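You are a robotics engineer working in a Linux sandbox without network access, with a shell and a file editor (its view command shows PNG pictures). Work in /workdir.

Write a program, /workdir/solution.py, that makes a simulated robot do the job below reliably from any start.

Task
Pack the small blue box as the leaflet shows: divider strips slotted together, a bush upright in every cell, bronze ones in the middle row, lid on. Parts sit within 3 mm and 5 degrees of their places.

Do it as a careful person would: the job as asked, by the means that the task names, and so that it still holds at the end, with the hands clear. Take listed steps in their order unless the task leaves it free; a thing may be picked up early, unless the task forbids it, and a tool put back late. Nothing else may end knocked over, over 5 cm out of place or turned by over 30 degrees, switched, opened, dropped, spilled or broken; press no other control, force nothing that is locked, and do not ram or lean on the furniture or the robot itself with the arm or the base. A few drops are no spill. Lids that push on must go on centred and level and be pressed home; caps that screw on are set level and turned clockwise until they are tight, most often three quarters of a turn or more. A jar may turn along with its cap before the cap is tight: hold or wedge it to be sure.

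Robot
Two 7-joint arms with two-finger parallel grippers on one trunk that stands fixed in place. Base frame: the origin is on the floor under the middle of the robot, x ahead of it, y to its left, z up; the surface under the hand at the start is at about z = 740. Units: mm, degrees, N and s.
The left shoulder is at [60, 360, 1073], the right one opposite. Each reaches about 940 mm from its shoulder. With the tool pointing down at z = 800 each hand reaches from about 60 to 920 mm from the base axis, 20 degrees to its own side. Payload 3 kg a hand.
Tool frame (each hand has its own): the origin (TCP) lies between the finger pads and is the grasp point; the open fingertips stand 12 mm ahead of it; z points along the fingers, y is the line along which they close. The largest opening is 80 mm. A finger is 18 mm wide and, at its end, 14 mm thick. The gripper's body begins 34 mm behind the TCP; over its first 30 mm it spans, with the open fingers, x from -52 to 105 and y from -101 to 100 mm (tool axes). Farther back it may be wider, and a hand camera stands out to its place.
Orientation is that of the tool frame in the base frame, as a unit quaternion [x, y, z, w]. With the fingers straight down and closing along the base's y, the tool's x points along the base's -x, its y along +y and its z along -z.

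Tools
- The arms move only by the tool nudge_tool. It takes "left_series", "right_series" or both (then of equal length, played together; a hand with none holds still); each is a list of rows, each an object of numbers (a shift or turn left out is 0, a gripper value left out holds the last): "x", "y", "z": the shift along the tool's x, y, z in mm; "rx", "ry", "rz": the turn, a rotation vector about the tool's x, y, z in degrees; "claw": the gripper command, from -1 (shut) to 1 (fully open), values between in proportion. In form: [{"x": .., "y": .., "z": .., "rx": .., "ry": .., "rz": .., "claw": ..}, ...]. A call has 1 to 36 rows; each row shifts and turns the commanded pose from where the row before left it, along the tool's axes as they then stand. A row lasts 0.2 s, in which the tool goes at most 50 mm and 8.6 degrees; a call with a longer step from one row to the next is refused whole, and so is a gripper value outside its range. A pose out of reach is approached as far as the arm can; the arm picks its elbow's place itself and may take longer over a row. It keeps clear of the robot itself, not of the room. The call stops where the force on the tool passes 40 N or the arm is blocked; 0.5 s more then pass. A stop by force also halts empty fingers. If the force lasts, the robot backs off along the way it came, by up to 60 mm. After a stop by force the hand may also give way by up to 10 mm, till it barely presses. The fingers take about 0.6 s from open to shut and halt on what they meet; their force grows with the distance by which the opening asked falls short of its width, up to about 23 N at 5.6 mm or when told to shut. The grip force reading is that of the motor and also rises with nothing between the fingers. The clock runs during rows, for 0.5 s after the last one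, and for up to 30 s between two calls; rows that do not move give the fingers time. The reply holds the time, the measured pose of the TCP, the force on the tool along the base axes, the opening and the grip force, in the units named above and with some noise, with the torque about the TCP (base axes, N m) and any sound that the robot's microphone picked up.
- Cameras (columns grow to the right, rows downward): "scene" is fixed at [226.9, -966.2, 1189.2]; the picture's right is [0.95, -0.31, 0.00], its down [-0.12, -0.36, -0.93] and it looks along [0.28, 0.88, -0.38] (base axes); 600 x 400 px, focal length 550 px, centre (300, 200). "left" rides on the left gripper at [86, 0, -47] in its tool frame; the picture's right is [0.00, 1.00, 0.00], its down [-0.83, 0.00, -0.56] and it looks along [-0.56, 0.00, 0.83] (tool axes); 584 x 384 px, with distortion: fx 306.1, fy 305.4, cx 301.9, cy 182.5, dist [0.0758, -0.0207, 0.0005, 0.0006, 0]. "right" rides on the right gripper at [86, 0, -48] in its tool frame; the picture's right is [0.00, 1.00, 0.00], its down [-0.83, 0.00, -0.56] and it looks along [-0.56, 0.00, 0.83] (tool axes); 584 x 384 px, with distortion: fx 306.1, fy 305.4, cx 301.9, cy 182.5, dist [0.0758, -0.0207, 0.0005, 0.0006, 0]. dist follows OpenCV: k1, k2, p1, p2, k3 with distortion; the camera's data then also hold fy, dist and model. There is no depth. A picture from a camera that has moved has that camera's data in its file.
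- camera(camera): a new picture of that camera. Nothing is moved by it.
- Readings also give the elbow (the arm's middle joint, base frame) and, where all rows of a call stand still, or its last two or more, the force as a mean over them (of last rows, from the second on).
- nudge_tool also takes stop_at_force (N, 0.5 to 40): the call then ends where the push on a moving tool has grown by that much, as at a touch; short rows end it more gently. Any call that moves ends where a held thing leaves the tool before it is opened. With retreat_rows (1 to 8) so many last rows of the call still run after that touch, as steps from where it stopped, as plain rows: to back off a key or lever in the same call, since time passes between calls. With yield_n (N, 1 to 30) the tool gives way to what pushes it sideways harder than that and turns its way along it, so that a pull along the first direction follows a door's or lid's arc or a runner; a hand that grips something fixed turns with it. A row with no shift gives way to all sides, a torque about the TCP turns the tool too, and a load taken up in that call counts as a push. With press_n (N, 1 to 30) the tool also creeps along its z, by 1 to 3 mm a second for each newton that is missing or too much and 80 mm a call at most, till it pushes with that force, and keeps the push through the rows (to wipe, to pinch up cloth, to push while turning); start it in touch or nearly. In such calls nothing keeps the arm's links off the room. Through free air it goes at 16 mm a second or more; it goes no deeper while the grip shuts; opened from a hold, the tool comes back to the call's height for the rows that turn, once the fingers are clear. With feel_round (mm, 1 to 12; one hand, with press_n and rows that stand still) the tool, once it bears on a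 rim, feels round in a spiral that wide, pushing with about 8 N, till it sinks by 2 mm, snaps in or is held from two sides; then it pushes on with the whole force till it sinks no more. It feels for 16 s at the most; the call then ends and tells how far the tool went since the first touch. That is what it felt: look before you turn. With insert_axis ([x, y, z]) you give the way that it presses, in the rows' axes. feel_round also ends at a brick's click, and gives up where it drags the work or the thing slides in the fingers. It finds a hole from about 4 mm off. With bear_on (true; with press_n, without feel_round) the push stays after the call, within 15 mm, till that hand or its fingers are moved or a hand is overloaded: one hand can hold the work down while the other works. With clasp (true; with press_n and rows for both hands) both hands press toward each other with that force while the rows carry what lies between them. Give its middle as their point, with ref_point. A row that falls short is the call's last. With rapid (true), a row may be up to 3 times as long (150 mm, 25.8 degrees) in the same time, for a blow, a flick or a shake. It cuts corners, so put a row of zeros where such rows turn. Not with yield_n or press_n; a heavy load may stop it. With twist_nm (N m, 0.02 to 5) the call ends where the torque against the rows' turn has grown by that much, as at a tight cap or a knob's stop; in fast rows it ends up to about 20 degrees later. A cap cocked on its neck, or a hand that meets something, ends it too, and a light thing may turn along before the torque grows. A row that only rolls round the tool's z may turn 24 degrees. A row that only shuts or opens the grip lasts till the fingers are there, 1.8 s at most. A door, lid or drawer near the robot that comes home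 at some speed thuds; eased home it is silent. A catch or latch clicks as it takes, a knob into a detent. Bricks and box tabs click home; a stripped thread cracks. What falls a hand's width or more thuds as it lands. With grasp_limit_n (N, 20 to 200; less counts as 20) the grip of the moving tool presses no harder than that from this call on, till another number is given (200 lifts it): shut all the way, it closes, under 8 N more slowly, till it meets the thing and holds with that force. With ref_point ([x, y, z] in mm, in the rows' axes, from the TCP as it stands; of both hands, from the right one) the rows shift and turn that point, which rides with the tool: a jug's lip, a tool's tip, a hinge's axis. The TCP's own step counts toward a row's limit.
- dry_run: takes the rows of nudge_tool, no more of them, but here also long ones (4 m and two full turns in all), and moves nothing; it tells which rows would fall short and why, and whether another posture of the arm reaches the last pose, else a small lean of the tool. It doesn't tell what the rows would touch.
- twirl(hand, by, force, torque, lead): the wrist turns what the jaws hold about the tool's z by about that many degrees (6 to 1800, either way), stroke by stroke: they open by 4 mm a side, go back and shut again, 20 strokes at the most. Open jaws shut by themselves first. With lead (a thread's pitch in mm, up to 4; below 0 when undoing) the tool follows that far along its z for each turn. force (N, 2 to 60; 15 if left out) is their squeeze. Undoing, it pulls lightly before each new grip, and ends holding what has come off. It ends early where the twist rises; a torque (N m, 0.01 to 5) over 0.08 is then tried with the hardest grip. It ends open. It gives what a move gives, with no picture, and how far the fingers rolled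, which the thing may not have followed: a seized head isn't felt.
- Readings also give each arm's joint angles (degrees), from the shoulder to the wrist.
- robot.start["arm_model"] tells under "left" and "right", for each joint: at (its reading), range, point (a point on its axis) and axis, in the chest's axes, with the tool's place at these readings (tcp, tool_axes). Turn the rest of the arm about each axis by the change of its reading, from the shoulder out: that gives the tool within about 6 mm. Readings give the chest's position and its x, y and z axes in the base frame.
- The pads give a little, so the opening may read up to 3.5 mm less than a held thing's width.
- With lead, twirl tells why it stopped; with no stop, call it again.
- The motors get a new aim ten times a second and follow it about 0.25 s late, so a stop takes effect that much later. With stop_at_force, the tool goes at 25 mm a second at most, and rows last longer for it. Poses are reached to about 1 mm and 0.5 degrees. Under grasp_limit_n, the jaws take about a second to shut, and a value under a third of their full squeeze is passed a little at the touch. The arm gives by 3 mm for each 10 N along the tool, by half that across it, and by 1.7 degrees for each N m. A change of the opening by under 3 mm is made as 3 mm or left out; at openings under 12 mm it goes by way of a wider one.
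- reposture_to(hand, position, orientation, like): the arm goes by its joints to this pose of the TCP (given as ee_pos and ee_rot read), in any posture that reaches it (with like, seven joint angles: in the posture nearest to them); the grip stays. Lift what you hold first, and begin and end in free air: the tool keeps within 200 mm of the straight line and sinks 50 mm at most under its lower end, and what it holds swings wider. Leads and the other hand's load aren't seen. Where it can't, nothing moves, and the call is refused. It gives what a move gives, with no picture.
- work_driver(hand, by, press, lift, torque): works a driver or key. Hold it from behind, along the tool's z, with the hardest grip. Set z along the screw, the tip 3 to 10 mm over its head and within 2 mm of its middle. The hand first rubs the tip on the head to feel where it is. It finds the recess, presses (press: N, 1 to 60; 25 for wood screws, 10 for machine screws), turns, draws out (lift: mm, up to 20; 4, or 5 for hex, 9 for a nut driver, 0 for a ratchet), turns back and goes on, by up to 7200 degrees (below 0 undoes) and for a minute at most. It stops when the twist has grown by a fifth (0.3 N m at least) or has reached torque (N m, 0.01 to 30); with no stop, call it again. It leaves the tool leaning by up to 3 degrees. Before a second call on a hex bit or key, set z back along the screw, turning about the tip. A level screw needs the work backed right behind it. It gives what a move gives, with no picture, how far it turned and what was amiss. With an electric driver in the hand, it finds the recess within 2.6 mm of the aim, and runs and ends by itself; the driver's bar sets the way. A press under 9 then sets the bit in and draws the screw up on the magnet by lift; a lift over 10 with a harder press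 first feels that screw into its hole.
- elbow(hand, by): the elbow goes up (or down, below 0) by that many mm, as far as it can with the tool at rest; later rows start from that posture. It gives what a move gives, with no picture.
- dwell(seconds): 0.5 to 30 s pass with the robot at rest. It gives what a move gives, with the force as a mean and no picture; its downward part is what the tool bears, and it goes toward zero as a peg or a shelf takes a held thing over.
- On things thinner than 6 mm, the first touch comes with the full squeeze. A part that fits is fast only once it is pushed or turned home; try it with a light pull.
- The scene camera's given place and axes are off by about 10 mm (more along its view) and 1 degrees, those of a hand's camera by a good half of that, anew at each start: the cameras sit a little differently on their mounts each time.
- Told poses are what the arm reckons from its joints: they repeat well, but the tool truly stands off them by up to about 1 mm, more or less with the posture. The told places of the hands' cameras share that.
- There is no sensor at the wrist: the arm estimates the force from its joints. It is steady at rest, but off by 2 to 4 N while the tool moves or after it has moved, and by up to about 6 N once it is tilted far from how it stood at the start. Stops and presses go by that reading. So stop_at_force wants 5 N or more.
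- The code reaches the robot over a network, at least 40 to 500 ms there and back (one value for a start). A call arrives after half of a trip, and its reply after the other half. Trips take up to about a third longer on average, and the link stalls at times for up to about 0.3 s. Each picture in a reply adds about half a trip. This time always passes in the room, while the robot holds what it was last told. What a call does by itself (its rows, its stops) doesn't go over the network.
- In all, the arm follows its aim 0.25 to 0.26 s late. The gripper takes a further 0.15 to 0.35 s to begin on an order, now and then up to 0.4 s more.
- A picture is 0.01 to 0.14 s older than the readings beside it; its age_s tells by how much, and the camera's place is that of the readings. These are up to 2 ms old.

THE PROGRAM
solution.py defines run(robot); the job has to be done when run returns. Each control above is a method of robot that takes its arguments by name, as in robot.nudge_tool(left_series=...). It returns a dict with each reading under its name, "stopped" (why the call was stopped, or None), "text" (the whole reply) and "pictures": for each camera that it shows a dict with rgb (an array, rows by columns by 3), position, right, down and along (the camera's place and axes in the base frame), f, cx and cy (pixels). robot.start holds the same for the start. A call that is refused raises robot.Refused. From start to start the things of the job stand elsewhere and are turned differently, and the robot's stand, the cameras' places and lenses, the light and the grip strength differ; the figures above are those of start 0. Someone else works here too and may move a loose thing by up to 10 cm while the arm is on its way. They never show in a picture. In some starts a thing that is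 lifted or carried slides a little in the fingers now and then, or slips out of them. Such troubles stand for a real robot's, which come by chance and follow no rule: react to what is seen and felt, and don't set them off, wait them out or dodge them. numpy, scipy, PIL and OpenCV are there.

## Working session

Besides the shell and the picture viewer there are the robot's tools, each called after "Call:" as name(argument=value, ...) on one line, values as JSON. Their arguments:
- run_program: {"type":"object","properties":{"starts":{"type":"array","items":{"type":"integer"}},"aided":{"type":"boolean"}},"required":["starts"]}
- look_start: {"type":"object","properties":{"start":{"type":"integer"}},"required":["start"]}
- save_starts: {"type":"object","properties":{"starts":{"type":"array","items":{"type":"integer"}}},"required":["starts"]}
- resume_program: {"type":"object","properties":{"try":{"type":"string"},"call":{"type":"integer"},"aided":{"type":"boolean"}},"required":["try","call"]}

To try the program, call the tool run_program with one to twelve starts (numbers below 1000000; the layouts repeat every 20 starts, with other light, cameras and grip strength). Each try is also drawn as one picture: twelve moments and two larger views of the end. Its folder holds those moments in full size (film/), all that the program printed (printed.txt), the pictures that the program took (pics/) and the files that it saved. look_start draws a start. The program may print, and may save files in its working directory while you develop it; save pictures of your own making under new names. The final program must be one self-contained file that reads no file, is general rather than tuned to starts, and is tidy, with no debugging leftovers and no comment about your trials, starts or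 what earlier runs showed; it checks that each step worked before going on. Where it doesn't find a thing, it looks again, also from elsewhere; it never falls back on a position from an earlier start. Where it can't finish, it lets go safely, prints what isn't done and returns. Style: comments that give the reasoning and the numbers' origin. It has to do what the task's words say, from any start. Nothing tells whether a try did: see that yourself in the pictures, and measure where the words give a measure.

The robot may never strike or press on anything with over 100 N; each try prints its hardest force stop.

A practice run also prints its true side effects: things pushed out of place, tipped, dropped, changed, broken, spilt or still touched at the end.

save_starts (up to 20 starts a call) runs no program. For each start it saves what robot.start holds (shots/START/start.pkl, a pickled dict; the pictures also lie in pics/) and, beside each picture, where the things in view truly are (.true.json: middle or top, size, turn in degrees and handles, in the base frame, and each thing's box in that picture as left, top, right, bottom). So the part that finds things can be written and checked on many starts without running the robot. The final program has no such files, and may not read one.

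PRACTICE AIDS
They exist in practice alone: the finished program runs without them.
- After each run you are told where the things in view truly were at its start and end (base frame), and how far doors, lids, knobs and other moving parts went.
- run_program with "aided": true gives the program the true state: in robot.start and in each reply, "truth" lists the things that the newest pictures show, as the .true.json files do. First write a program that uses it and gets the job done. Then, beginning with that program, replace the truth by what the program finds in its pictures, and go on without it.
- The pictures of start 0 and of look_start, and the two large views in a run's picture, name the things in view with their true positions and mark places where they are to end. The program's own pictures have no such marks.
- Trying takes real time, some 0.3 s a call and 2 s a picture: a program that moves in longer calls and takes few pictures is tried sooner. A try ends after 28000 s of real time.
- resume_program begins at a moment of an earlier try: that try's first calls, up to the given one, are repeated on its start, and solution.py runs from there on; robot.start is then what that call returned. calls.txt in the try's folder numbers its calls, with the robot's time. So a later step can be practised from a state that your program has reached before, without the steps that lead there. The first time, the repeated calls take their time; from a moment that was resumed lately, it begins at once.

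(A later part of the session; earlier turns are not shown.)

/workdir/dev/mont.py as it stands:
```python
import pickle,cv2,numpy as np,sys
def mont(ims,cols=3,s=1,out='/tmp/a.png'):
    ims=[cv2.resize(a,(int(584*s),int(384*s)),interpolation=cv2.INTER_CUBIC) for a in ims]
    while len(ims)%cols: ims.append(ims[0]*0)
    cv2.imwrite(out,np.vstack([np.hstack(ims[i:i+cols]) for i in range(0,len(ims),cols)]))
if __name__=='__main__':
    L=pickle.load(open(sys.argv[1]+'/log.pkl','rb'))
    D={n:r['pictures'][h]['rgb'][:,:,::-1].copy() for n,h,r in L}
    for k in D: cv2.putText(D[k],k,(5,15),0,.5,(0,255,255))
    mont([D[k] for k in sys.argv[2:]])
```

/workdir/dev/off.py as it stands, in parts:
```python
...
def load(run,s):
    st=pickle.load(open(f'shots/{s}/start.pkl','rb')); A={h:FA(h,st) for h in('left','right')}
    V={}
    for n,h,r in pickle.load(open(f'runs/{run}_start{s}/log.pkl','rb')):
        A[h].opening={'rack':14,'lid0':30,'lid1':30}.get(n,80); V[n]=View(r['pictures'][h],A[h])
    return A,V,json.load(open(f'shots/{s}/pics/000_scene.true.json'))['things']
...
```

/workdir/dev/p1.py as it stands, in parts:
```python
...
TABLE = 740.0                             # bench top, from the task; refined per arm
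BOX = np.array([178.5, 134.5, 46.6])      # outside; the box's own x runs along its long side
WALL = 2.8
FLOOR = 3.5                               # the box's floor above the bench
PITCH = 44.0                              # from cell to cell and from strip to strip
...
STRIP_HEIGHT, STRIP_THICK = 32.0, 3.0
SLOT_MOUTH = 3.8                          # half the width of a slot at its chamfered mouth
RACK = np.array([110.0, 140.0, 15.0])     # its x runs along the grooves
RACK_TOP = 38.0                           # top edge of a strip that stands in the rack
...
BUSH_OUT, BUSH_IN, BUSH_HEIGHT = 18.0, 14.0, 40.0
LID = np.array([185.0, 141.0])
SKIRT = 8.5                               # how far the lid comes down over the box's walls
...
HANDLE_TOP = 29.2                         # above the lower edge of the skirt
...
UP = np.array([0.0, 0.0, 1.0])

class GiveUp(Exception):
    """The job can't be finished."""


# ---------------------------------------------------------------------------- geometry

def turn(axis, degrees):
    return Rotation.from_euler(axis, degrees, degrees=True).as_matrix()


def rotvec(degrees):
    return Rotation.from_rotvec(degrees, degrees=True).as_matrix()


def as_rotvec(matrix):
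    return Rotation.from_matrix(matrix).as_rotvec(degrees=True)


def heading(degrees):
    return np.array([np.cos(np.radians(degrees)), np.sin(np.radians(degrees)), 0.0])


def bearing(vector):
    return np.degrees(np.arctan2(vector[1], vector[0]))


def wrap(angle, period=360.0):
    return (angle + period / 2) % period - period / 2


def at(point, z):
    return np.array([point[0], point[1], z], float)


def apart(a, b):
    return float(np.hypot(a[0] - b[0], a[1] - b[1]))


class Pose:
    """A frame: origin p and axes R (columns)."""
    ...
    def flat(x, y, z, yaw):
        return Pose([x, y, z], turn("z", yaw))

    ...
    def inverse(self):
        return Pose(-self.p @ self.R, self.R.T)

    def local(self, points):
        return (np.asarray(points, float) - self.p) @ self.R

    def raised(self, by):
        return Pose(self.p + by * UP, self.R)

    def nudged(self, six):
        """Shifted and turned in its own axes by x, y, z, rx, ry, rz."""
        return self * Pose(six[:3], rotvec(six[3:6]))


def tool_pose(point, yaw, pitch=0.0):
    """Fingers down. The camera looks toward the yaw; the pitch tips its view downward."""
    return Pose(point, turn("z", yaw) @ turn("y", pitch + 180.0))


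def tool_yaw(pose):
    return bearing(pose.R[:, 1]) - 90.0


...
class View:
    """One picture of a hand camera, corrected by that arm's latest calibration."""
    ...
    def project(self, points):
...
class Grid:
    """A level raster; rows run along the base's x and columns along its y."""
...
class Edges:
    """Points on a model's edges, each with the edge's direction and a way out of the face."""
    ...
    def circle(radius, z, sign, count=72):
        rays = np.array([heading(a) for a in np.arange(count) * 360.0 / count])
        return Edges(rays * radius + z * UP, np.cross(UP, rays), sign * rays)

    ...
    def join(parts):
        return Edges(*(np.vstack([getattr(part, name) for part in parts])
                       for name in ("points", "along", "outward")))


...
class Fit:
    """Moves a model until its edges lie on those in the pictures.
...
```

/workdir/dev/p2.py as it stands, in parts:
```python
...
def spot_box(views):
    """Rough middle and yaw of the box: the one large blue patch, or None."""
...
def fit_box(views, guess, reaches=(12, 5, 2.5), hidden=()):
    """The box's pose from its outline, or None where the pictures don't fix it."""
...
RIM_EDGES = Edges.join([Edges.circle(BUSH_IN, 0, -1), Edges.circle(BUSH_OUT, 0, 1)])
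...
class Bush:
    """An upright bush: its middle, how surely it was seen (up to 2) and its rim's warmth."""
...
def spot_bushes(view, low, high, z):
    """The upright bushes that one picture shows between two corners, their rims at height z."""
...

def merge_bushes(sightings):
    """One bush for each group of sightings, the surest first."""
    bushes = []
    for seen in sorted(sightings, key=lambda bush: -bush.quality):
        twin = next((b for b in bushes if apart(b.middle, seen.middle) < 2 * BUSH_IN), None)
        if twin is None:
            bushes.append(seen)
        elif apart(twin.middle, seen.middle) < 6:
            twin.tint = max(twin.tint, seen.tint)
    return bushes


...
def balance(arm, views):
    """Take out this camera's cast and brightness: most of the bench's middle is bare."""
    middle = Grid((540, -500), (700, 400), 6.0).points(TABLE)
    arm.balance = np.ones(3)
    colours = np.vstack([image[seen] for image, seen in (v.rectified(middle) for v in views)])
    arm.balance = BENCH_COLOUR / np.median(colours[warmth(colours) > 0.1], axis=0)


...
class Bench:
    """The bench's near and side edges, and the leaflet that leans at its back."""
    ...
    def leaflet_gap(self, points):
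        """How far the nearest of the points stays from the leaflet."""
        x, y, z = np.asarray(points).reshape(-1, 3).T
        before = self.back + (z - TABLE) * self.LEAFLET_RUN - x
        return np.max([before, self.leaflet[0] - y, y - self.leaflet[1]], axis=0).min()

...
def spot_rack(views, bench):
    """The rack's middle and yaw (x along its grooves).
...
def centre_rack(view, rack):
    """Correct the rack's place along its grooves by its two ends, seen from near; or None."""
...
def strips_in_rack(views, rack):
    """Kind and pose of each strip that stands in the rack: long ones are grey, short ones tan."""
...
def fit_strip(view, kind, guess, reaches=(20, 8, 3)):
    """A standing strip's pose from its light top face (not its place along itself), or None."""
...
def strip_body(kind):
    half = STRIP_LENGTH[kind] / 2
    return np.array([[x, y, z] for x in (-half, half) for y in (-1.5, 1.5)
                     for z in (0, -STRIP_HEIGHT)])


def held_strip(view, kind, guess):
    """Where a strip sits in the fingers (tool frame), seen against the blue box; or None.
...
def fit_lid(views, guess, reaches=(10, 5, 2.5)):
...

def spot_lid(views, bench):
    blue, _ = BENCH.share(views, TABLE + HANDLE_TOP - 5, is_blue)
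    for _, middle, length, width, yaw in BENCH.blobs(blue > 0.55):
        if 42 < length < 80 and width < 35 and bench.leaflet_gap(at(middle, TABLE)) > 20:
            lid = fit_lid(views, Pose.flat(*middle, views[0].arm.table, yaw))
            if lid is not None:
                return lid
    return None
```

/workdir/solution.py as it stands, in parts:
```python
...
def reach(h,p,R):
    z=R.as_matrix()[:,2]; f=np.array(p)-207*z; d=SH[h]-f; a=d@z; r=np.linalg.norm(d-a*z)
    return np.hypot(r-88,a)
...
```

```bash
cd /workdir && sed -i 's/RACK = np.array(\[110.0, 140.0, 15.0\])/RACK = np.array([108.0, 140.0, 15.0])/' dev/p1.py && python - <<'E'
s=open('/workdir/dev/p1.py').read()
s=s.replace('''class GiveUp(Exception):
    """The job can't be finished."""
''','''class GiveUp(Exception):
    """The job can't be finished."""


class Setback(Exception):
    """A step went wrong; it can be tried again after a fresh look."""
''')
open('/workdir/dev/p1.py','w').write(s)
s=open('/workdir/dev/p2.py').read()
s=s.replace('''def merge_bushes(''','''def bush_body():
    return np.vstack([Edges.circle(BUSH_OUT, z, 1, 24).points for z in (0, -BUSH_HEIGHT)])


def held_bush(view, guess):
    """Where a bush sits in the fingers (tool frame; its own lies in its rim), or None."""
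    def place(x, _):
        return view.tool * guess.nudged([*x, 0])

    fit = Fit([view], place, lambda eye: RIM_EDGES, any_border, [0] * 5, [2, 1, 2, 1, 1],
              (12, 6, 3), snug=1.5)
    return guess.nudged([*fit.x, 0]) if fit.share > 0.45 else None


def merge_bushes(''')
s=s.replace('''def spot_lid(''','''def handle_body():
    return np.array([[x, y, HANDLE_TOP - z] for x in (-28, 28) for y in (-7, 7) for z in (0, 18)])


def held_lid(view, guess):
    """Where the lid sits in the fingers (tool frame), or None."""
    def place(x, _):
        return view.tool * guess.nudged([x[0], x[1], x[2], 0, 0, x[3]])

    fit = Fit([view], place, handle_edges, blue_border, [0] * 4, [2, 2, 1, 1], (14, 6, 3),
              least=12, snug=1.5)
    return view.tool.inverse() * place(fit.x, view) if fit.share > 0.45 else None


def spot_lid(''')
open('/workdir/dev/p2.py','w').write(s)
E
cat > dev/p3.py <<'E'


# ---------------------------------------------------------------------------- arms

# Corners of the gripper's body with its camera, in the tool frame (from the task).
HAND = np.array([[x, y, z] for x in (-52, 105) for y in (-101, 101) for z in (-34, -64)])
FINGERTIP = 12.0          # ahead of the TCP
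CLEAR = TABLE + 110       # with the TCP this high, whatever it holds clears all on the bench


class Arm:
    """One arm, moved to absolute poses."""

    def __init__(self, robot, name):
        self.robot, self.name = robot, name
        self.side = 1 if name == "left" else -1
        self.shoulder = np.array([60.0, self.side * 360.0, 1073.0])
        self.camera_error = Pose(np.zeros(3), np.eye(3))
        self.balance, self.table = np.ones(3), TABLE
        self.read(robot.start)
        self.aim = self.pose      # rows count from the commanded pose, not from the measured one
        self.mounts = []
        self.note_mount(View(robot.start["pictures"][name], self))

    def read(self, reply):
        self.pose = Pose(reply[self.name + "_ee_pos"],
                         Rotation.from_quat(reply[self.name + "_ee_rot"]).as_matrix())
        self.opening = reply[self.name + "_gripper_width"]
        self.force = np.array(reply[self.name + "_ft_force"])

    def note_mount(self, view):
        """The camera's told place on the hand; the median evens out the readings' rounding."""
        self.mounts.append(self.pose.inverse() * view.told)
        first = self.mounts[0].R
        self.mount = Pose(np.median([m.p for m in self.mounts], 0), first @ rotvec(
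            np.median([as_rotvec(first.T @ m.R) for m in self.mounts], 0)))

    def look(self):
        view = View(self.robot.camera(camera=self.name)["pictures"][self.name], self)
        self.note_mount(view)
        return view

    def wrist(self, pose):
        """The last joint's turn from the middle of its range (164 degrees to either side)."""
        return wrap(tool_yaw(pose) - bearing(pose.p - self.shoulder) + 45 * self.side)

    def slack(self, pose):
        """How far, in mm or degrees, a pose is from the limits of the arm's reach.

        By the arm model, the wrist lies 207 behind the TCP and 88 beside the tool's axis, and
        the elbow lets it be 213 to 719 from the shoulder.
        """
        axis = pose.R[:, 2]
        back = self.shoulder - (pose.p - 207 * axis)
        along = back @ axis
        stretch = np.hypot(np.linalg.norm(back - along * axis) - 88, along)
        return min(710 - stretch, stretch - 220, 152 - abs(self.wrist(pose)))

    def path(self, start, goal, step):
        """Poses a row apart; the hand turns the way round that its last joint allows."""
        yaws = [bearing(p.p - self.shoulder) + self.wrist(p) - 45 * self.side
                for p in (start, goal)]
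        first, last = (turn("z", -yaw) @ p.R for yaw, p in zip(yaws, (start, goal)))
        tip, spin, shift = as_rotvec(first.T @ last), yaws[1] - yaws[0], goal.p - start.p
        count = int(max(np.linalg.norm(shift) / step, (abs(spin) + np.linalg.norm(tip)) / 8)) + 1
        return [Pose(start.p + t * shift, turn("z", yaws[0] + t * spin) @ first @ rotvec(t * tip))
                for t in np.arange(1, count + 1) / count]

    def move(self, *goals, opening=None, step=45.0, **options):
        """Go through the goals in straight lines. Returns False if a force stopped the move."""
        poses = [self.aim]
        for goal in goals:
            # A row of rest at each corner keeps the lagging arm from cutting it.
            poses += self.path(poses[-1], goal, step) + [goal]
        for first in range(0, len(poses) - 1, 36):
            part, rows = poses[first:first + 37], []
            for a, b in zip(part, part[1:]):
                shift = a.inverse() * b
                rows.append(dict(zip(("x", "y", "z", "rx", "ry", "rz"),
                                     map(float, [*shift.p, *as_rotvec(shift.R)]))))
                if opening is not None:
                    rows[-1]["claw"] = opening / 40 - 1
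            reply = self.robot.nudge_tool(**{self.name + "_series": rows}, **options)
            self.read(reply)
            if reply["stopped"]:
                straight = np.linalg.norm(as_rotvec(part[0].R.T @ part[-1].R)) < 2
                self.aim = Pose(self.pose.p, part[-1].R if straight else self.pose.R)
                return False
            # The readings scatter by 0.5 mm; leaning on them a little stops any drift.
            error = part[-1].inverse() * self.pose
            self.aim = part[-1].nudged([*0.4 * error.p, *0.3 * as_rotvec(error.R)])
        return True

    def go(self, *goals, opening=None, step=45.0):
        """A move through free air, which has to arrive."""
        for _ in range(2):
            if not self.move(*goals, opening=opening, step=step):
                raise Setback(f"the {self.name} arm was stopped on its way")
            goals = goals[-1:]
            if np.linalg.norm(self.pose.p - goals[0].p) < 1.5:
                return
        if np.linalg.norm(self.pose.p - goals[0].p) > 4:
            raise Setback(f"the {self.name} arm fell short")

    def travel(self, goal, opening=None):
        """Up to a safe height if need be, across, and down to the goal."""
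        rise, sink = CLEAR - self.aim.p[2], CLEAR - goal.p[2]
        self.go(*[self.aim.raised(rise)] * int(rise > 3), *[goal.raised(sink)] * int(sink > 3),
                goal, opening=opening)

    def lower(self, goal, force=8.0):
        """Down to the goal, feeling for a touch. Returns how far above it the hand stopped."""
        if self.move(goal, step=3.0, stop_at_force=force):
            return 0.0
        return max(self.pose.p[2] - goal.p[2], 0.0)

    def lift(self, by):
        self.go(self.aim.raised(by), step=15.0)

    def grip(self, opening):
        row = {"claw": opening / 40 - 1}
        self.read(self.robot.nudge_tool(**{self.name + "_series": [row]}))
        return self.opening

    def park(self):
        self.travel(tool_pose([420, self.side * 470, 1000], 0))


# ---------------------------------------------------------------------------- the job

def box_place(x, y, height, yaw=0.0):
    return Pose.flat(x, y, FLOOR + height, yaw)


# The leaflet's order; places are in the box's frame.
STRIP_PLACES = ([("long", box_place(0, y * PITCH, STRIP_HEIGHT)) for y in (-0.5, 0.5)]
                + [("short", box_place(x * PITCH, 0, STRIP_HEIGHT, 90)) for x in (0, -1, 1)])
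BUSH_PLACES = [("steel" if y else "bronze", box_place(x * PITCH, y * PITCH, BUSH_HEIGHT))
               for y in (0, -1, 1) for x in (-1.5, 1.5, -0.5, 0.5)]
LID_PLACE = Pose.flat(0, 0, BOX[2] - SKIRT, 0)

STRIP_DEPTH = 18.0        # the fingertips reach this far down a strip, 5 short of the rack
BUSH_DEPTH = 7.0          # a seated bush stands 8 above the strips, which the finger must clear
PINCH = 14.4              # from a bush's axis to the middle between fingers that pinch its wall
NARROW = 14.0             # the opening with which a finger fits into a bore or between strips


def spun(pose, degrees):
    return pose.nudged([0, 0, 0, 0, 0, degrees])


def strip_grip(kind):
    """The tool in a strip's frame. A long one is taken off-centre, so that its end is in view."""
    return tool_pose([-15.0 * (kind == "long"), 0, FINGERTIP - STRIP_DEPTH], 0)


def bush_grip(side, pitch=0.0):
    """The tool in a bush's frame, pinching its wall on the +y or -y side."""
    return tool_pose([0, side * PINCH, FINGERTIP - BUSH_DEPTH], 0, pitch)


def lid_grip(yaw, pitch=0.0):
    return tool_pose([0, 0, HANDLE_TOP + FINGERTIP - 13.0], yaw, pitch)


def finger_sides(place):
    """The directions from a cell's middle in which there is room for the outer finger.

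    Toward a corner where four cells meet, it passes between the neighbouring bushes.
    """
    return [d for d in (45, 135, 225, 315)
            if (np.abs(place.p + 31 * heading(d))[:2] < BOX[:2] / 2 - 20).all()]


class Job:
    def __init__(self, robot):
        self.left, self.right = Arm(robot, "left"), Arm(robot, "right")
        self.active = None
        self.box = self.rack = self.lid = self.bench = None
        self.strips, self.bushes = [], []

    # ------------------------------------------------------------------------ getting about

    def use(self, arm):
        """One hand works at a time; the other waits at its side."""
        if self.active not in (None, arm):
            self.active.park()
        self.active = arm
        return arm

    def slack(self, arm, pose):
        """Room to spare at a pose and above it: in the arm's reach and to the leaflet."""
        above = Pose(at(pose.p, max(CLEAR, pose.p[2])), pose.R)
        return min(arm.slack(pose), arm.slack(above), self.bench.leaflet_gap(pose(HAND)) - 5)

    def best(self, arm, poses):
        """Of the poses within reach, that with fair room for which the wrist turns least."""
        def merit(pose):
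            return min(self.slack(arm, pose), 25) - abs(arm.wrist(pose) - arm.wrist(arm.aim)) / 30

        return max((pose for pose in poses if self.slack(arm, pose) > 0), key=merit, default=None)

    @staticmethod
    def facing(point, yaw, pitch, distance):
        """The tool pose from which the camera has a point in its clear upper middle."""
        pose = tool_pose(point, yaw, pitch)
        return Pose(pose(-np.array([86, 0, -47]) - distance * np.array([-0.48, 0, 0.877])), pose.R)

    def look_at(self, arm, point, distance, yaw=None):
        yaw = bearing(point - arm.shoulder) if yaw is None else yaw
        for pitch in (10, 0, 20, -12):
            for swing in (0, 20, -20, 45, -45, 90, -90, 180):
                pose = self.facing(point, yaw + swing, pitch, distance)
                if self.slack(arm, pose) > 0:
                    self.use(arm).travel(pose)
                    return arm.look()
        raise Setback("no place to look from")

    # ------------------------------------------------------------------------ finding things

    def sweep(self):
        """Twelve overlapping pictures of the bench, from 300 above it."""
        rows = ((430, 25), (570, 25), (700, 15))
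        views = []
        for arm, columns in ((self.left, (90, 330)), (self.right, (-130, -400))):
            self.use(arm)
            for y, way in zip(columns, (1, -1)):
                for x, pitch in rows[::way]:
                    arm.travel(tool_pose([x, y, 1030], 0, pitch), opening=80.0)
                    views.append(arm.look())
            balance(arm, views[-6:])
        return views

    def calibrate(self, arm, sweep):
        """Look at the box from four sides and tilts to learn the camera's true seat."""
        self.use(arm)
        middle, views = at(self.box.p, TABLE + 30), []
        ahead = bearing(middle - arm.shoulder) - 45 * arm.side
        for swing, pitch in ((-110, 0), (-35, -12), (35, 20), (110, 0)):
            poses = [self.facing(middle, ahead + swing * share, pitch + more, 200)
                     for share in (1, 0.7, 0.4) for more in (0, -10, -20)]
            pose = next((pose for pose in poses if self.slack(arm, pose) > 0), None)
            if pose is not None:
                arm.travel(pose)
                views.append(arm.look())
        box = calibrate(arm, views + [view for view in sweep if view.arm is arm], self.box)
        if box is None:
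            raise Setback("the pictures of the box don't agree")
        self.box = box

    def on_bench(self, bush):
        inside = np.abs(self.box.local(at(bush.middle, TABLE))[:2]) < BOX[:2] / 2
        return not inside.all() and self.bench.leaflet_gap(at(bush.middle, TABLE)) > 0

    def sight_bushes(self, view, low, high):
        found = spot_bushes(view, low, high, view.arm.table + BUSH_HEIGHT)
        return [bush for bush in found if self.on_bench(bush)]

    def take_stock(self, views):
        self.rack = spot_rack(views, self.bench)
        self.strips = strips_in_rack(views, self.rack)
        self.lid = spot_lid(views, self.bench)
        sightings = []
        for view in views:
            x, y = view.camera.p[:2]
            sightings += self.sight_bushes(view, (x - 170, y - 260), (x + 270, y + 260))
        self.bushes = merge_bushes(sightings)

    def survey(self):
        views = self.sweep()
        self.bench, self.box = Bench(views), spot_box(views)
        if self.box is None:
            raise Setback("the box wasn't found")
        for arm in (self.right, self.left):
            self.calibrate(arm, views)
        self.take_stock(views)
        self.views = views

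    def see_box(self, view, hidden=()):
        """Measure the box in a picture taken above it."""
        box = fit_box([view], self.box, hidden=hidden)
        if box is None:
            raise Setback("the box isn't where it was")
        self.box = box

    # ------------------------------------------------------------------------ strips

    def pick_strip(self, kind):
        """Take a strip of that kind from the rack; returns its pose in the tool frame."""
        arm, grip = self.use(self.left), strip_grip(kind)
        guess = next((pose for found, pose in self.strips if found == kind), None)
        if guess is None:
            raise Setback(f"no {kind} strip was found")
        guess = Pose(at(guess.p, arm.table + RACK_TOP), guess.R)
        tool = self.best(arm, [spun(guess, d) * grip for d in (0, 180)])
        arm.travel(Pose(at(guess.p, TABLE + 150), tool.R).nudged([10, 0, 0, 0, 0, 0]), NARROW)
        view = arm.look()
        rack = centre_rack(view, self.rack)
        strip = None if rack is None else fit_strip(view, kind, tool * grip.inverse())
        if strip is None:
            raise Setback(f"the {kind} strip isn't where it was")
        strip = strip.nudged([strip.local(rack.p)[0], 0, 0, 0, 0, 0])
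        self.rack = rack
        tool = strip * grip
        arm.go(tool.raised(STRIP_DEPTH + 8))
        if arm.lower(tool) > 3:
            raise Setback("a finger met the strip's top")
        self.strips = [(k, pose) for k, pose in self.strips if apart(pose.p, guess.p) > 1]
        if not 1.0 < arm.grip(0) < 5:
            raise Setback("the fingers missed the strip")
        held = arm.pose.inverse() * strip
        arm.lift(50)
        return grip.inverse()

    def set_strip(self, kind, place):
        arm = self.left
        held = self.pick_strip(kind)
        tool = self.best(arm, [spun(self.box * place, d) * held.inverse() for d in (0, 180)])
        place = self.box.inverse() * tool * held
        arm.travel(tool.raised(85))
        view = arm.look()
        self.see_box(view, [(view.tool * held)(strip_body(kind))])
        arm.go((self.box * place * held.inverse()).raised(50))
        held = held_strip(arm.look(), kind, held)
        if held is None:
            raise Setback("the strip isn't in the fingers")
        tool = self.box * place * held.inverse()
        arm.go(tool.raised(46))
        if arm.lower(tool.raised(0.5)) > 8:
            raise Setback("the strip didn't go in")
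        arm.grip(NARROW)
        arm.lift(90)
        view = arm.look()
        self.see_box(view)
        strip = fit_strip(view, kind, self.box * place, (8, 3))
        if strip is None:
            raise Setback("the strip isn't in its place")

    # ------------------------------------------------------------------------ bushes

    def find_bush(self, arm, bush):
        """Look at a bush from above and bring the list up to date. Returns it, or None."""
        view = self.look_at(arm, at(bush.middle, TABLE + BUSH_HEIGHT), 170, tool_yaw(arm.aim))
        return self.refresh(view, bush)

    def refresh(self, view, bush):
        seen = self.sight_bushes(view, bush.middle - 130, bush.middle + 130)
        self.bushes = merge_bushes(seen) + [
            old for old in self.bushes if old is not bush
            and all(apart(old.middle, new.middle) > 2 * BUSH_IN for new in seen)]
        return next((new for new in self.bushes if apart(new.middle, bush.middle) < 12), None)

    def finger_room(self, bush, tool):
        """The gap between the outer finger, opened narrowly, and whatever stands near."""
        side = np.sign(tool.local(at(bush.middle, tool.p[2]))[1])
        finger = tool([[x, -side * y, FINGERTIP] for x in (-9, 0, 9) for y in (7, 15, 23)])
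        gaps = [np.linalg.norm(finger[:, :2] - other.middle, axis=1).min() - BUSH_OUT
                for other in self.bushes if other is not bush]
        beyond = np.maximum(np.abs(self.box.local(finger)[:, :2]) - BOX[:2] / 2, 0)
        return min([*gaps, np.linalg.norm(beyond, axis=1).min()])

    def bush_pick(self, arm, bush, grips):
        """The best tool pose for taking a bush by one of the grips, and that grip; or None."""
        rim = at(bush.middle, arm.table + BUSH_HEIGHT)
        options = []
        for grip in grips:
            for yaw in range(-180, 180, 15):
                tool = Pose.flat(*rim, yaw) * grip
                room = min(self.slack(arm, tool), 2 * (self.finger_room(bush, tool) - 3))
                if room > 0:
                    options.append((min(room, 25) - abs(arm.wrist(tool) - arm.wrist(arm.aim)) / 30,
                                    tool, grip))
        return max(options, key=lambda option: option[0])[1:] if options else None

    def pick_bush(self, arm, bush, tool, grip):
        self.use(arm).travel(tool.raised(70), NARROW)
        seen = self.refresh(arm.look(), bush)
        if seen is None or seen.kind != bush.kind:
            raise Setback("a bush isn't where it was")
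        tool = Pose(tool.p + at(seen.middle - bush.middle, 0), tool.R)
        arm.go(tool.raised(BUSH_DEPTH + 8))
        if arm.lower(tool) > 2:
            raise Setback("a finger met the bush's rim")
        self.bushes.remove(seen)
        if not 3.5 < arm.grip(0) < 9:
            raise Setback("the fingers missed the bush")
        arm.lift(30)
        return grip.inverse()

    def cell_tool(self, arm, box, place, grip):
        """The tool pose that sets a bush, held by that grip, into a cell; or None."""
        return self.best(arm, [box * spun(place, d - bearing(grip.p)) * grip
                               for d in finger_sides(place)])

    def free_spot(self, arm, near, avoid):
        """The nearest bare place on the bench that the right hand reaches with ease."""
        spots = Grid((self.bench.near + 50, -520), (self.bench.back - 70, 120), 15.0)
        spots = spots.points(arm.table).reshape(-1, 3)
        for spot in sorted(spots, key=lambda spot: apart(spot, near)):
            if (all(apart(spot, bush.middle) > 70 for bush in self.bushes)
                    and all((np.abs(box.local(spot)[:2]) > BOX[:2] / 2 + 45).any() for box in avoid)
                    and all(apart(spot, thing.p) > 160 for thing in (self.rack, self.lid) if thing)
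                    and 350 < apart(spot, self.right.shoulder) < 740):
                yield spot

    def shift_bush(self, bush, avoid):
        """Stand a bush on a better place, leaning the hand if it is too far or too near."""
        for pitch in (0, 8, -8, 15, -15):
            pick = self.bush_pick(self.right, bush, [bush_grip(side, pitch) for side in (-1, 1)])
            if pick is not None:
                break
        else:
            raise Setback("a bush is out of reach")
        arm, grip = self.right, pick[1]
        self.pick_bush(arm, bush, *pick)
        for spot in self.free_spot(arm, bush.middle, avoid):
            tool = self.best(arm, [Pose.flat(*spot, yaw).raised(BUSH_HEIGHT) * grip
                                   for yaw in range(-180, 180, 15)])
            if tool is not None:
                arm.travel(tool.raised(15))
                arm.lower(tool.raised(0.5))
                arm.grip(NARROW)
                arm.lift(30)
                self.bushes.append(Bush(spot[:2], bush.quality, bush.tint))
                return
        raise Setback("no room on the bench")

    def set_bush(self, kind, place):
        arm = self.use(self.right)
        grips = [grip for grip in (bush_grip(-1), bush_grip(1))
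                 if self.cell_tool(arm, self.box, place, grip)]
        bushes = sorted((bush for bush in self.bushes if bush.kind == kind),
                        key=lambda bush: apart(bush.middle, self.box.p))
        if not bushes:
            raise Setback(f"no {kind} bush was found")
        for bush in bushes:
            pick = self.bush_pick(arm, bush, grips)
            if pick is not None:
                break
        else:
            self.shift_bush(bushes[0], [self.box])
            return self.set_bush(kind, place)
        held = self.pick_bush(arm, bush, *pick)
        tool = self.cell_tool(arm, self.box, place, pick[1])
        place = self.box.inverse() * tool * held
        arm.travel(tool.raised(65))
        view = arm.look()
        held = held_bush(view, held)
        if held is None:
            raise Setback("the bush isn't in the fingers")
        self.see_box(view, [(view.tool * held)(bush_body())])
        tool = self.box * place * held.inverse()
        arm.go(tool.raised(47))
        if arm.lower(tool.raised(0.5)) > 6:
            raise Setback("the bush didn't go in")
        arm.grip(NARROW)
        arm.lift(70)
        view = arm.look()
        self.see_box(view)
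        rim = (self.box * place).p
        if not any(apart(bush.middle, rim) < 4 for bush in spot_bushes(view, rim - 45, rim + 45, rim[2])):
            raise Setback("the bush isn't in its cell")

    # ------------------------------------------------------------------------ box and lid

    def box_slack(self, box):
        """The least room that the hands have in packing the box if it stands there."""
        def room(arm, poses):
            return max(self.slack(arm, box * pose) for pose in poses)

        rooms = [room(self.left, [spun(place, d) * strip_grip(kind) for d in (0, 180)])
                 for kind, place in STRIP_PLACES]
        rooms += [room(self.right, [spun(place, d - 90 * side) * bush_grip(side)
                                    for d in finger_sides(place) for side in (-1, 1)])
                  for _, place in BUSH_PLACES]
        return min(*rooms, room(self.left, [LID_PLACE * lid_grip(d) for d in (0, 180)]))

    def bring_box_near(self):
        """If the hands can't reach all of the box, slide it by a wall, no farther than needed."""
        if self.box_slack(self.box) > 3:
            return
        corners = np.array([[x, y, 0] for x in (-0.5, 0, 0.5) for y in (-0.5, 0, 0.5)]) * BOX

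        def way(shift):
            return [Pose(self.box.p + t * shift, self.box.R) for t in np.linspace(0, 1, 6)]

        def in_way(shift):
            return [bush for bush in self.bushes if any(
                (np.abs(box.local(at(bush.middle, TABLE))[:2]) < BOX[:2] / 2 + BUSH_OUT + 6).all()
                for box in way(shift)[1:])]

        def allowed(shift):
            points = way(shift)[-1](corners)
            return (min(map(self.bench.margin, points)) > 5
                    and all((np.abs(thing.local(points)[:, :2]) > size + 12).any(1).all()
                            for thing, size in ((self.rack, np.array([86, 70])), (self.lid, LID / 2))
                            if thing)
                    and self.box_slack(way(shift)[-1]) > 8)

        shifts = [r * heading(d) for r in range(15, 200, 15) for d in range(0, 360, 15)]
        shifts.sort(key=lambda shift: np.linalg.norm(shift) + 25 * len(in_way(shift)))
        shift = next(filter(allowed, shifts), None)
        if shift is None:
            raise GiveUp("the box can't be brought within reach")
        for bush in in_way(shift):
            self.shift_bush(bush, way(shift))
        arm = self.use(self.right)
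        self.see_box(self.look_at(arm, at(self.box.p, TABLE + 30), 220))
        # Fingers straddle a wall between its guides: mid-way on a short wall, 22 off on a long one.
        x, y = (BOX[:2] - WALL) / 2
        walls = [(sx * x, 0, 90) for sx in (-1, 1)] + [
            (sx * PITCH / 2, sy * y, 0) for sx in (-1, 1) for sy in (-1, 1)]
        tools = [self.box * tool_pose([x, y, BOX[2]], yaw + d) for x, y, yaw in walls for d in (0, 180)]

        def merit(tool):
            moved = Pose(tool.p + shift, tool.R)
            gap = min((apart(bush.middle, tool.p) for bush in self.bushes), default=99) - 46
            return min(self.slack(arm, tool), self.slack(arm, moved), gap)

        tool = max(tools, key=merit)
        if merit(tool) < 0:
            raise GiveUp("no wall of the box can be gripped")
        arm.travel(tool.raised(20), NARROW)
        if arm.lower(tool) > 3:
            raise Setback("a finger met the box's wall")
        arm.grip(0)
        arm.move(Pose(tool.p + shift, tool.R), step=5.0, stop_at_force=15)
        self.box = Pose(self.box.p + at(arm.pose.p - tool.p, 0), self.box.R)
        arm.grip(NARROW)
        arm.lift(40)
        for arm in (self.right, self.left):
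            self.calibrate(arm, [])
        self.take_stock(self.views)

    def set_lid(self):
        arm = self.use(self.left)
        if self.lid is None:
            raise Setback("the lid wasn't found")
        lid = fit_lid([self.look_at(arm, self.lid.p + 20 * UP, 170)],
                      Pose(at(self.lid.p, arm.table), self.lid.R))
        if lid is None:
            raise Setback("the lid isn't where it was")
        grips = [lid_grip(yaw, pitch) for pitch in (0, 8, -8, 15, -15)
                 for yaw in ((0, 180, 90, 270) if pitch == 0 else (90, 270))]
        for grip in grips:
            goal = self.best(arm, [spun(self.box * LID_PLACE, d) * grip for d in (0, 180)])
            if goal is not None and self.slack(arm, lid * grip) > 0:
                break
        else:
            raise GiveUp("the lid is out of reach")
        width = 2 * np.abs(handle_body() @ grip.R[:, 1] * [1]).max()
        arm.travel((lid * grip).raised(60), width + 16)
        lid = fit_lid([arm.look()], lid)
        if lid is None:
            raise Setback("the lid isn't where it was")
        arm.go((lid * grip).raised(20))
        if arm.lower(lid * grip) > 3:
            raise Setback("a finger met the lid's handle")
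        arm.look()
        arm.grip(0)
        arm.look()
        arm.lift(30)
        held = grip.inverse()
        place = self.box.inverse() * goal * held
        arm.travel(goal.raised(70))
        view = arm.look()
        self.see_box(view, [(view.tool * held)(handle_body())])
        tool = self.box * place * held.inverse()
        arm.go(tool.raised(SKIRT + 6))
        arm.look()
        arm.lower(tool.raised(-5))
        arm.look()
        arm.grip(width + 16)
        arm.lift(70)
        arm.look()
        self.look_at(arm, at(self.box.p, TABLE + 30), 200, self.box.yaw + 90)

    def run(self):
        self.survey()
        self.bring_box_near()
        for kind, place in STRIP_PLACES:
            self.set_strip(kind, place)
        for kind, place in BUSH_PLACES:
            self.set_bush(kind, place)
        self.set_lid()
        self.left.park()


def run(robot):
    job = Job(robot)
    try:
        job.run()
    except (GiveUp, Setback) as reason:
        print("Not finished:", reason)
E
cat > dev/tail.py <<'E'


# ==== DEV TAIL
import pickle as _pk, sys as _sys, traceback as _tb, time as _time
np.set_printoptions(precision=1, suppress=True, linewidth=200)
_LOG = open("log.txt", "w"); _V = []; _T = [0.0]
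def _log(*a): print("%6.1f" % _T[0], *a, file=_LOG); _LOG.flush()
def _who():
    f = _sys._getframe(2); o = []
    while f and len(o) < 3:
        if f.f_code.co_name not in ("w", "go", "move", "<listcomp>", "<genexpr>"): o.append(f.f_code.co_name)
        f = f.f_back
    return "<".join(o)
def _ps(p):
    if isinstance(p, Pose): return "P%s r%s" % (p.p, Rotation.from_matrix(p.R).as_euler("ZYX", degrees=True))
    return str(p)[:200]
class _Rob:
    def __init__(s, r): s.r = r; s.start = r.start; s.Refused = r.Refused; s.truth = None
    def camera(s, **k):
        r = s.r.camera(**k); s.pic = r["pictures"][k["camera"]]; s.truth = r.get("truth"); return r
    def __getattr__(s, n):
        def f(**k):
            r = getattr(s.r, n)(**k); _T[0] = r.get("time_s", _T[0])
            h = k.get("hand") or ("left" if "left_series" in k else "right")
            rows = k.get(h + "_series", [])
            if h + "_ee_pos" in r:
                _log(" ", h[0].upper(), _who(), len(rows), np.array(r[h + "_ee_pos"]), "w", r[h + "_gripper_width"], "F", np.array(r[h + "_ft_force"]), r["stopped"] or "")
            for l in r["text"].split("\n"):
                if l.strip() and not l.startswith(("left_", "right_", "chest", "time_s", "truth")) and "joints allow" not in l: _log("     >>", l[:300])
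            return r
        return f
_look = Arm.look
def _look2(s):
    v = _look(s)
    pic = dict(s.robot.pic); pic["rgb"] = cv2.imencode(".png", pic["rgb"])[1]
    _V.append(dict(who=_who(), h=s.name, pic=pic, opening=s.opening, err=(s.camera_error.p, s.camera_error.R), mount=(s.mount.p, s.mount.R), table=s.table, balance=s.balance, truth=s.robot.truth, t=_T[0]))
    _log("LOOK", len(_V) - 1, s.name, _who()); return v
Arm.look = _look2
_fit = Fit.__init__; _F = []
def _fit2(s, *a, **k): _fit(s, *a, **k); _F.append(s)
Fit.__init__ = _fit2
def _wrapfn(n):
    f = globals()[n]
    def w(*a, **k):
        del _F[:]; r = f(*a, **k)
        _log("   ", n, _ps(r), *(["x", _F[-1].x, "share %.2f n %d" % (_F[-1].share, _F[-1].count)] if _F else [])); return r
    globals()[n] = w
for _n in ("fit_box", "calibrate", "fit_strip", "held_strip", "held_bush", "held_lid", "fit_lid", "centre_rack", "spot_box", "spot_rack"):
    if _n in globals(): _wrapfn(_n)
_stock = Job.take_stock
def _stock2(s, *a, **k):
    r = _stock(s, *a, **k)
    _log("STOCK", [(b.kind[0], *np.round(b.middle).astype(int).tolist(), round(b.tint, 2)) for b in s.bushes], [k for k, p in s.strips], _ps(s.lid), vars(s.bench)); return r
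Job.take_stock = _stock2
def _exc(s, *a): Exception.__init__(s, *a); _log("!!!", type(s).__name__, *a)
Setback.__init__ = _exc; GiveUp.__init__ = _exc
_run = run
def run(robot):
    t = _time.time()
    try: _run(_Rob(robot))
    except Exception: _log(_tb.format_exc()); print(_tb.format_exc()[-600:])
    _pk.dump(_V, open("views.pkl", "wb")); print("t", _T[0], "real", round(_time.time() - t), "looks", len(_V))
E
cat > dev/mk.sh <<'E'
#!/bin/bash
cd /workdir; cat dev/p1.py dev/p2.py dev/p3.py > solution.py
[ "$1" = final ] || cat dev/tail.py >> solution.py
python -m py_compile solution.py && rm -rf __pycache__; wc -l solution.py
E
chmod +x dev/mk.sh; dev/mk.sh
```

```text
1371 solution.py
```

Call:
run_program(starts=[0,1,3], aided=true)

```text
start 0: the program ran to its end; ended at 90 s after 46 calls; force stops 0; side effects: none; picture: runs/005_start0/film.png
truly, at the start (base frame, mm): small transit box middle [541.0, 18.0, 763.0], turned -89.0 degrees; long divider strip middle [440.0, 223.0, 762.0], turned -67.0 degrees; long divider strip middle [467.0, 235.0, 762.0], turned -67.0 degrees; short divider strip middle [357.0, 189.0, 762.0], turned -67.0 degrees; short divider strip middle [384.0, 200.0, 762.0], turned -67.0 degrees; short divider strip middle [412.0, 212.0, 762.0], turned -67.0 degrees; steel bush middle [526.0, -200.0, 760.0], turned -59.0 degrees; steel bush middle [417.0, -381.0, 760.0], turned 4.0 degrees; steel bush middle [413.0, -194.0, 760.0], turned -78.0 degrees; steel bush middle [366.0, -302.0, 760.0], turned 67.0 degrees; bronze bush middle [648.0, -426.0, 760.0], turned -71.0 degrees; bronze bush middle [646.0, -488.0, 760.0], turned 110.0 degrees; bronze bush middle [504.0, -449.0, 760.0], turned 62.0 degrees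; bronze bush middle [612.0, -186.0, 760.0], turned -92.0 degrees; steel bush middle [687.0, -236.0, 760.0], turned 94.0 degrees; steel bush middle [684.0, -170.0, 760.0], turned 7.0 degrees
truly, at the end (base frame, mm): small transit box middle [541.0, 18.0, 763.0], turned -89.0 degrees; long divider strip middle [440.0, 223.0, 762.0], turned -67.0 degrees; long divider strip middle [467.0, 235.0, 762.0], turned -67.0 degrees; short divider strip middle [357.0, 189.0, 762.0], turned -67.0 degrees; short divider strip middle [384.0, 200.0, 762.0], turned -67.0 degrees; short divider strip middle [412.0, 212.0, 762.0], turned -67.0 degrees; steel bush middle [526.0, -200.0, 760.0], turned -59.0 degrees; steel bush middle [417.0, -381.0, 760.0], turned 4.0 degrees; steel bush middle [413.0, -194.0, 760.0], turned -78.0 degrees; steel bush middle [366.0, -302.0, 760.0], turned 67.0 degrees; bronze bush middle [648.0, -426.0, 760.0], turned -71.0 degrees; bronze bush middle [646.0, -488.0, 760.0], turned 110.0 degrees; bronze bush middle [504.0, -449.0, 760.0], turned 62.0 degrees; bronze bush middle [612.0, -186.0, 760.0], turned -92.0 degrees; steel bush middle [687.0, -236.0, 760.0], turned 94.0 degrees; steel bush middle [684.0, -170.0, 760.0], turned 7.0 degrees
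Not finished: the long strip isn't where it was
t 89.8 real 111 looks 21

start 1: the program ran to its end; ended at 106 s after 53 calls; force stops 0; side effects: db long0 is still touched; picture: runs/005_start1/film.png
truly, at the start (base frame, mm): small transit box middle [507.0, -63.0, 763.0], turned 24.0 degrees; long divider strip middle [545.0, 249.0, 762.0], turned -87.0 degrees; long divider strip middle [575.0, 250.0, 762.0], turned -87.0 degrees; short divider strip middle [456.0, 244.0, 762.0], turned -87.0 degrees; short divider strip middle [485.0, 246.0, 762.0], turned -87.0 degrees; short divider strip middle [515.0, 247.0, 762.0], turned -87.0 degrees; steel bush middle [505.0, -412.0, 760.0], turned 83.0 degrees; steel bush middle [546.0, -265.0, 760.0], turned -11.0 degrees; steel bush middle [485.0, -349.0, 760.0], turned 126.0 degrees; steel bush middle [642.0, -268.0, 760.0], turned 131.0 degrees; bronze bush middle [626.0, -466.0, 760.0], turned 44.0 degrees; bronze bush middle [719.0, -349.0, 760.0], turned -97.0 degrees; bronze bush middle [703.0, -23.0, 760.0], turned -63.0 degrees; bronze bush middle [663.0, -360.0, 760.0], turned -8.0 degrees; steel bush middle [487.0, -508.0, 760.0], turned 17.0 degrees; steel bush middle [741.0, -290.0, 760.0], turned -63.0 degrees
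truly, at the end (base frame, mm): small transit box middle [507.0, -63.0, 763.0], turned 24.0 degrees; long divider strip middle [515.0, -83.0, 810.0], turned -156.0 degrees; short divider strip middle [455.0, 244.0, 762.0], turned -87.0 degrees; short divider strip middle [485.0, 245.0, 762.0], turned -87.0 degrees; steel bush middle [505.0, -412.0, 760.0], turned 83.0 degrees; steel bush middle [546.0, -265.0, 760.0], turned -11.0 degrees; steel bush middle [485.0, -349.0, 760.0], turned 126.0 degrees; steel bush middle [642.0, -268.0, 760.0], turned 131.0 degrees; bronze bush middle [626.0, -466.0, 760.0], turned 44.0 degrees; bronze bush middle [719.0, -349.0, 760.0], turned -97.0 degrees; bronze bush middle [703.0, -23.0, 760.0], turned -63.0 degrees; bronze bush middle [663.0, -360.0, 760.0], turned -8.0 degrees; steel bush middle [487.0, -508.0, 760.0], turned 17.0 degrees; steel bush middle [741.0, -290.0, 760.0], turned -63.0 degrees; steel bush middle [502.0, 123.0, 760.0], turned -141.0 degrees; steel bush middle [696.0, -150.0, 760.0], turned -113.0 degrees
Not finished: the strip isn't in the fingers
t 105.2 real 133 looks 23

start 3: the program ran to its end; ended at 181 s after 95 calls; force stops 0; side effects: db long0 is still touched; picture: runs/005_start3/film.png
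truly, at the start (base frame, mm): small transit box middle [790.0, -103.0, 763.0], turned -86.0 degrees; long divider strip middle [624.0, 178.0, 762.0], turned -88.0 degrees; long divider strip middle [654.0, 179.0, 762.0], turned -88.0 degrees; short divider strip middle [534.0, 175.0, 762.0], turned -88.0 degrees; short divider strip middle [564.0, 176.0, 762.0], turned -88.0 degrees; short divider strip middle [594.0, 177.0, 762.0], turned -88.0 degrees; steel bush middle [666.0, -105.0, 760.0], turned 161.0 degrees; steel bush middle [538.0, -571.0, 760.0], turned 12.0 degrees; steel bush middle [566.0, -11.0, 760.0], turned 49.0 degrees; steel bush middle [842.0, -420.0, 760.0], turned 34.0 degrees; bronze bush middle [690.0, -265.0, 760.0], turned 139.0 degrees; bronze bush middle [700.0, -411.0, 760.0], turned 2.0 degrees; bronze bush middle [543.0, -261.0, 760.0], turned -139.0 degrees; bronze bush middle [617.0, -201.0, 760.0], turned 174.0 degrees; steel bush middle [538.0, -343.0, 760.0], turned -179.0 degrees; steel bush middle [759.0, -520.0, 760.0], turned -57.0 degrees
truly, at the end (base frame, mm): small transit box middle [688.0, -43.0, 763.0], turned -86.0 degrees; long divider strip middle [711.0, -40.0, 809.0], turned -86.0 degrees; long divider strip middle [655.0, 179.0, 762.0], turned -89.0 degrees; short divider strip middle [535.0, 176.0, 762.0], turned -89.0 degrees; short divider strip middle [565.0, 177.0, 762.0], turned -89.0 degrees; short divider strip middle [595.0, 177.0, 762.0], turned -89.0 degrees; steel bush middle [568.0, -101.0, 760.0], turned 168.0 degrees; steel bush middle [538.0, -571.0, 760.0], turned 12.0 degrees; steel bush middle [566.0, -11.0, 760.0], turned 49.0 degrees; bronze bush middle [690.0, -265.0, 760.0],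 turned 139.0 degrees; bronze bush middle [700.0, -411.0, 760.0], turned 2.0 degrees; bronze bush middle [543.0, -261.0, 760.0], turned -139.0 degrees; bronze bush middle [617.0, -201.0, 760.0], turned 174.0 degrees; steel bush middle [538.0, -343.0, 760.0], turned -179.0 degrees; steel bush middle [759.0, -520.0, 760.0], turned -57.0 degrees; steel bush middle [508.0, -55.0, 760.0], turned 68.0 degrees
Not finished: the strip isn't in the fingers
t 181.0 real 232 looks 32
```

```bash
cd /workdir && cat > dev/vw.py <<'E'
import sys,pickle,json,time,os
sys.path.insert(0,'dev')
exec(open('dev/p1.py').read()+open('dev/p2.py').read()+open('dev/p3.py').read())
from mont import mont
np.set_printoptions(precision=2,suppress=True,linewidth=170)
class FA: pass
def views(run):
    o=[]
    for d in pickle.load(open(f'runs/{run}/views.pkl','rb')):
        a=FA(); a.name=d['h']; a.opening=d['opening']; a.camera_error=Pose(*d['err']); a.mount=Pose(*d['mount']); a.table=d['table']; a.balance=d['balance']
        p=dict(d['pic']); p['rgb']=cv2.imdecode(p['rgb'],1); v=View(p,a); v.who=d['who']; v.t=d['t']; v.i=len(o)
        t=d['truth']; v.truth=(t['things'] if isinstance(t,dict) else t) or []; o.append(v)
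    # sweep and calibration pictures get the arm's first finished calibration
    for h in('left','right'):
        later=[v for v in o if v.arm.name==h and not v.who.startswith(('sweep','calibrate'))]
        for v in o:
            if later and v.arm.name==h and v.i<later[0].i:
                w=later[0].arm; v.arm.camera_error,v.arm.table,v.arm.balance,v.arm.mount=w.camera_error,w.table,w.balance,w.mount
    return o
def bgr(v): 
    im=v.raw[:,:,::-1].copy(); cv2.putText(im,'%d %s'%(v.i,v.who[:30]),(5,15),0,.5,(0,255,255)); return im
def dots(im,v,P,c=(0,0,255)):
    for q in v.project(P).reshape(-1,2):
        if np.abs(q).max()<2000: cv2.circle(im,(int(round(q[0])),int(round(q[1]))),1,c,-1)
    return im
if __name__=='__main__' and len(sys.argv)>1 and sys.argv[0].endswith('vw.py'):
    ims=[]
    for a in sys.argv[1:]:
        r,ii=a.split(':'); V=views(r.replace('_','_start')); ims+=[bgr(V[int(i)]) for i in ii.split(',')]
    mont(ims,cols=3 if len(ims)>4 or len(ims)==3 else 2,s=.8 if len(ims)>6 else 1)
E
tail -n 22 runs/005_start0/log.txt | cut -c1-420; tail -n 22 runs/005_start1/log.txt | cut -c1-200; python dev/vw.py 005_0:20 005_1:20,21,22 005_3:-2,-1
```

```text
  49.2   R travel<calibrate<survey 13 [548.6  22.5 898.9] w 80.0 F [ 1.2  1.  -1. ] 
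  49.2 LOOK 15 right calibrate<survey<run
  49.2     calibrate P[540.4  17.7 740. ] r[90.8  0.   0. ] x [540.4  17.7 740.   90.8  -3.1   0.4   0.4  -0.2   0.7  -0.2] share 0.95 n 1428
  56.4   R travel<park<use 26 [ 418.5 -469.8 1000.6] w 80.0 F [ 0.6  1.1 -0.8] 
  57.6   R travel<park<use 2 [ 419.8 -469.7 1000.2] w 80.0 F [ 0.6  1.  -0.6] 
  63.5   L travel<calibrate<survey 25 [550.7  15.3 899.9] w 80.0 F [-0.7 -0.8  1.4] 
  64.8   L travel<calibrate<survey 2 [550.6  15.5 898.8] w 80.0 F [-0.3 -0.7  1.1] 
  64.8 LOOK 16 left calibrate<survey<run
  68.5   L travel<calibrate<survey 12 [555.9  50.4 893.5] w 80.0 F [-0.4 -1.1  0.7] 
  68.5 LOOK 17 left calibrate<survey<run
  72.8   L travel<calibrate<survey 14 [564.3  -7.2 894.5] w 80.0 F [0.9 0.4 1.6] 
  72.8 LOOK 18 left calibrate<survey<run
  76.8   L travel<calibrate<survey 13 [531.6  13.3 898.8] w 80.0 F [-0.2 -0.5  1.2] 
  76.8 LOOK 19 left calibrate<survey<run
  76.8     calibrate P[540.4  16.9 740. ] r[90.8  0.   0. ] x [540.4  16.9 740.   90.8   3.8   1.4  -0.6  -0.1   0.3  -0.9] share 0.96 n 1666
  76.8     spot_rack P[416.4 200.7 740. ] r[-67.   0.   0.]
  76.8     fit_lid P[615.6 228.8 740. ] r[94.7  0.   0. ] x [615.6 228.8  94.7] share 0.97 n 674
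  76.8 STOCK [('s', 526, -200, 0.09), ('s', 412, -194, 0.08), ('s', 684, -171, 0.1), ('s', 686, -237, 0.1), ('b', 503, -448, 0.42), ('s', 679, -21, 0.15), ('b', 611, -186, 0.44), ('b', 647, -426, 0.44), ('b', 645, -487, 0.44), ('s', 416, -381, 0.1), ('s', 396, -58, 0.14), ('s', 365, -301, 0.09)] ['short', 'short', 'short', 'long', 'long'] P[615.6 228.8 740. ] r[94.7  0.   0. ] {'near': np.float64(304.0), 'right': np.
  89.8   L travel<pick_strip<set_strip 14 [440.5 222.  890. ] w 13.9 F [-0.6 -1.7  0.4] 
  89.8 LOOK 20 left pick_strip<set_strip<run
  89.8     centre_rack None
  89.8 !!! Setback the long strip isn't where it was
  73.6 LOOK 18 left calibrate<survey<run
  77.8   L travel<calibrate<survey 13 [498.4 -66.6 898.3] w 80.0 F [ 1.3  0.2 -0.5] 
  77.8 LOOK 19 left calibrate<survey<run
  77.8     calibrate P[506.  -63.1 739.9] r[23.9  0.   0. ] x [506.  -63.1 739.9  23.9   0.5   4.1  -0.9   0.    0.1  -0.4] share 0.95 n 1422
  77.8     spot_rack P[515.  228.4 740. ] r[-87.   0.   0.]
  77.8     fit_lid P[697.1 252.2 739.9] r[95.8  0.   0. ] x [697.1 252.2  95.8] share 0.97 n 397
  77.8 STOCK [('s', 505, -412, 0.08), ('s', 500, 123, 0.11), ('s', 485, -348, 0.09), ('b', 703, -23, 0.44), ('b', 627, -465, 0.44), ('b', 663, -359, 0.44), ('b', 719, -349, 0.44), ('s', 695, -149, 0.1
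  91.3   L travel<pick_strip<set_strip 15 [545.  240.2 889.9] w 14.1 F [ 1.8  0.6 -1.7] 
  91.3 LOOK 20 left pick_strip<set_strip<run
  91.3     centre_rack P[514.  247.8 740. ] r[-87.   0.   0.]
  91.3     fit_strip P[545.1 229.9 777.9] r[-86.8   0.    0. ] x [0.2 0.2] share 0.86 n 230
  93.6   L pick_strip<set_strip<run 4 [543.  264.9 797.8] w 14.1 F [ 2.4 -0.6 -0.1] 
  96.5   L lower<pick_strip<set_strip 10 [543.1 263.8 771.5] w 14.1 F [ 1.5  0.1 -0.7] 
  98.0   L grip<pick_strip<set_strip 1 [543.1 263.8 771.7] w 2.7 F [ 1.9 -0.3 -0.5] 
 100.0   L lift<pick_strip<set_strip 5 [543.2 264.2 822. ] w 2.7 F [ 1.3 -0.4 -1.4] 
 103.2   L travel<set_strip<run 12 [528.5 -77.4 854.5] w 2.7 F [ 1.3  0.6 -1.2] 
 103.2 LOOK 21 left set_strip<run<run
 103.2     fit_box P[505.8 -63.  739.9] r[23.9  0.   0. ] x [505.8 -63.   23.9] share 0.99 n 148
 105.2   L set_strip<run<run 2 [529.1 -76.4 819.8] w 2.7 F [ 2.3  0.  -0.6] 
 105.2 LOOK 22 left set_strip<run<run
 105.2     held_strip None
 105.2 !!! Setback the strip isn't in the fingers
```

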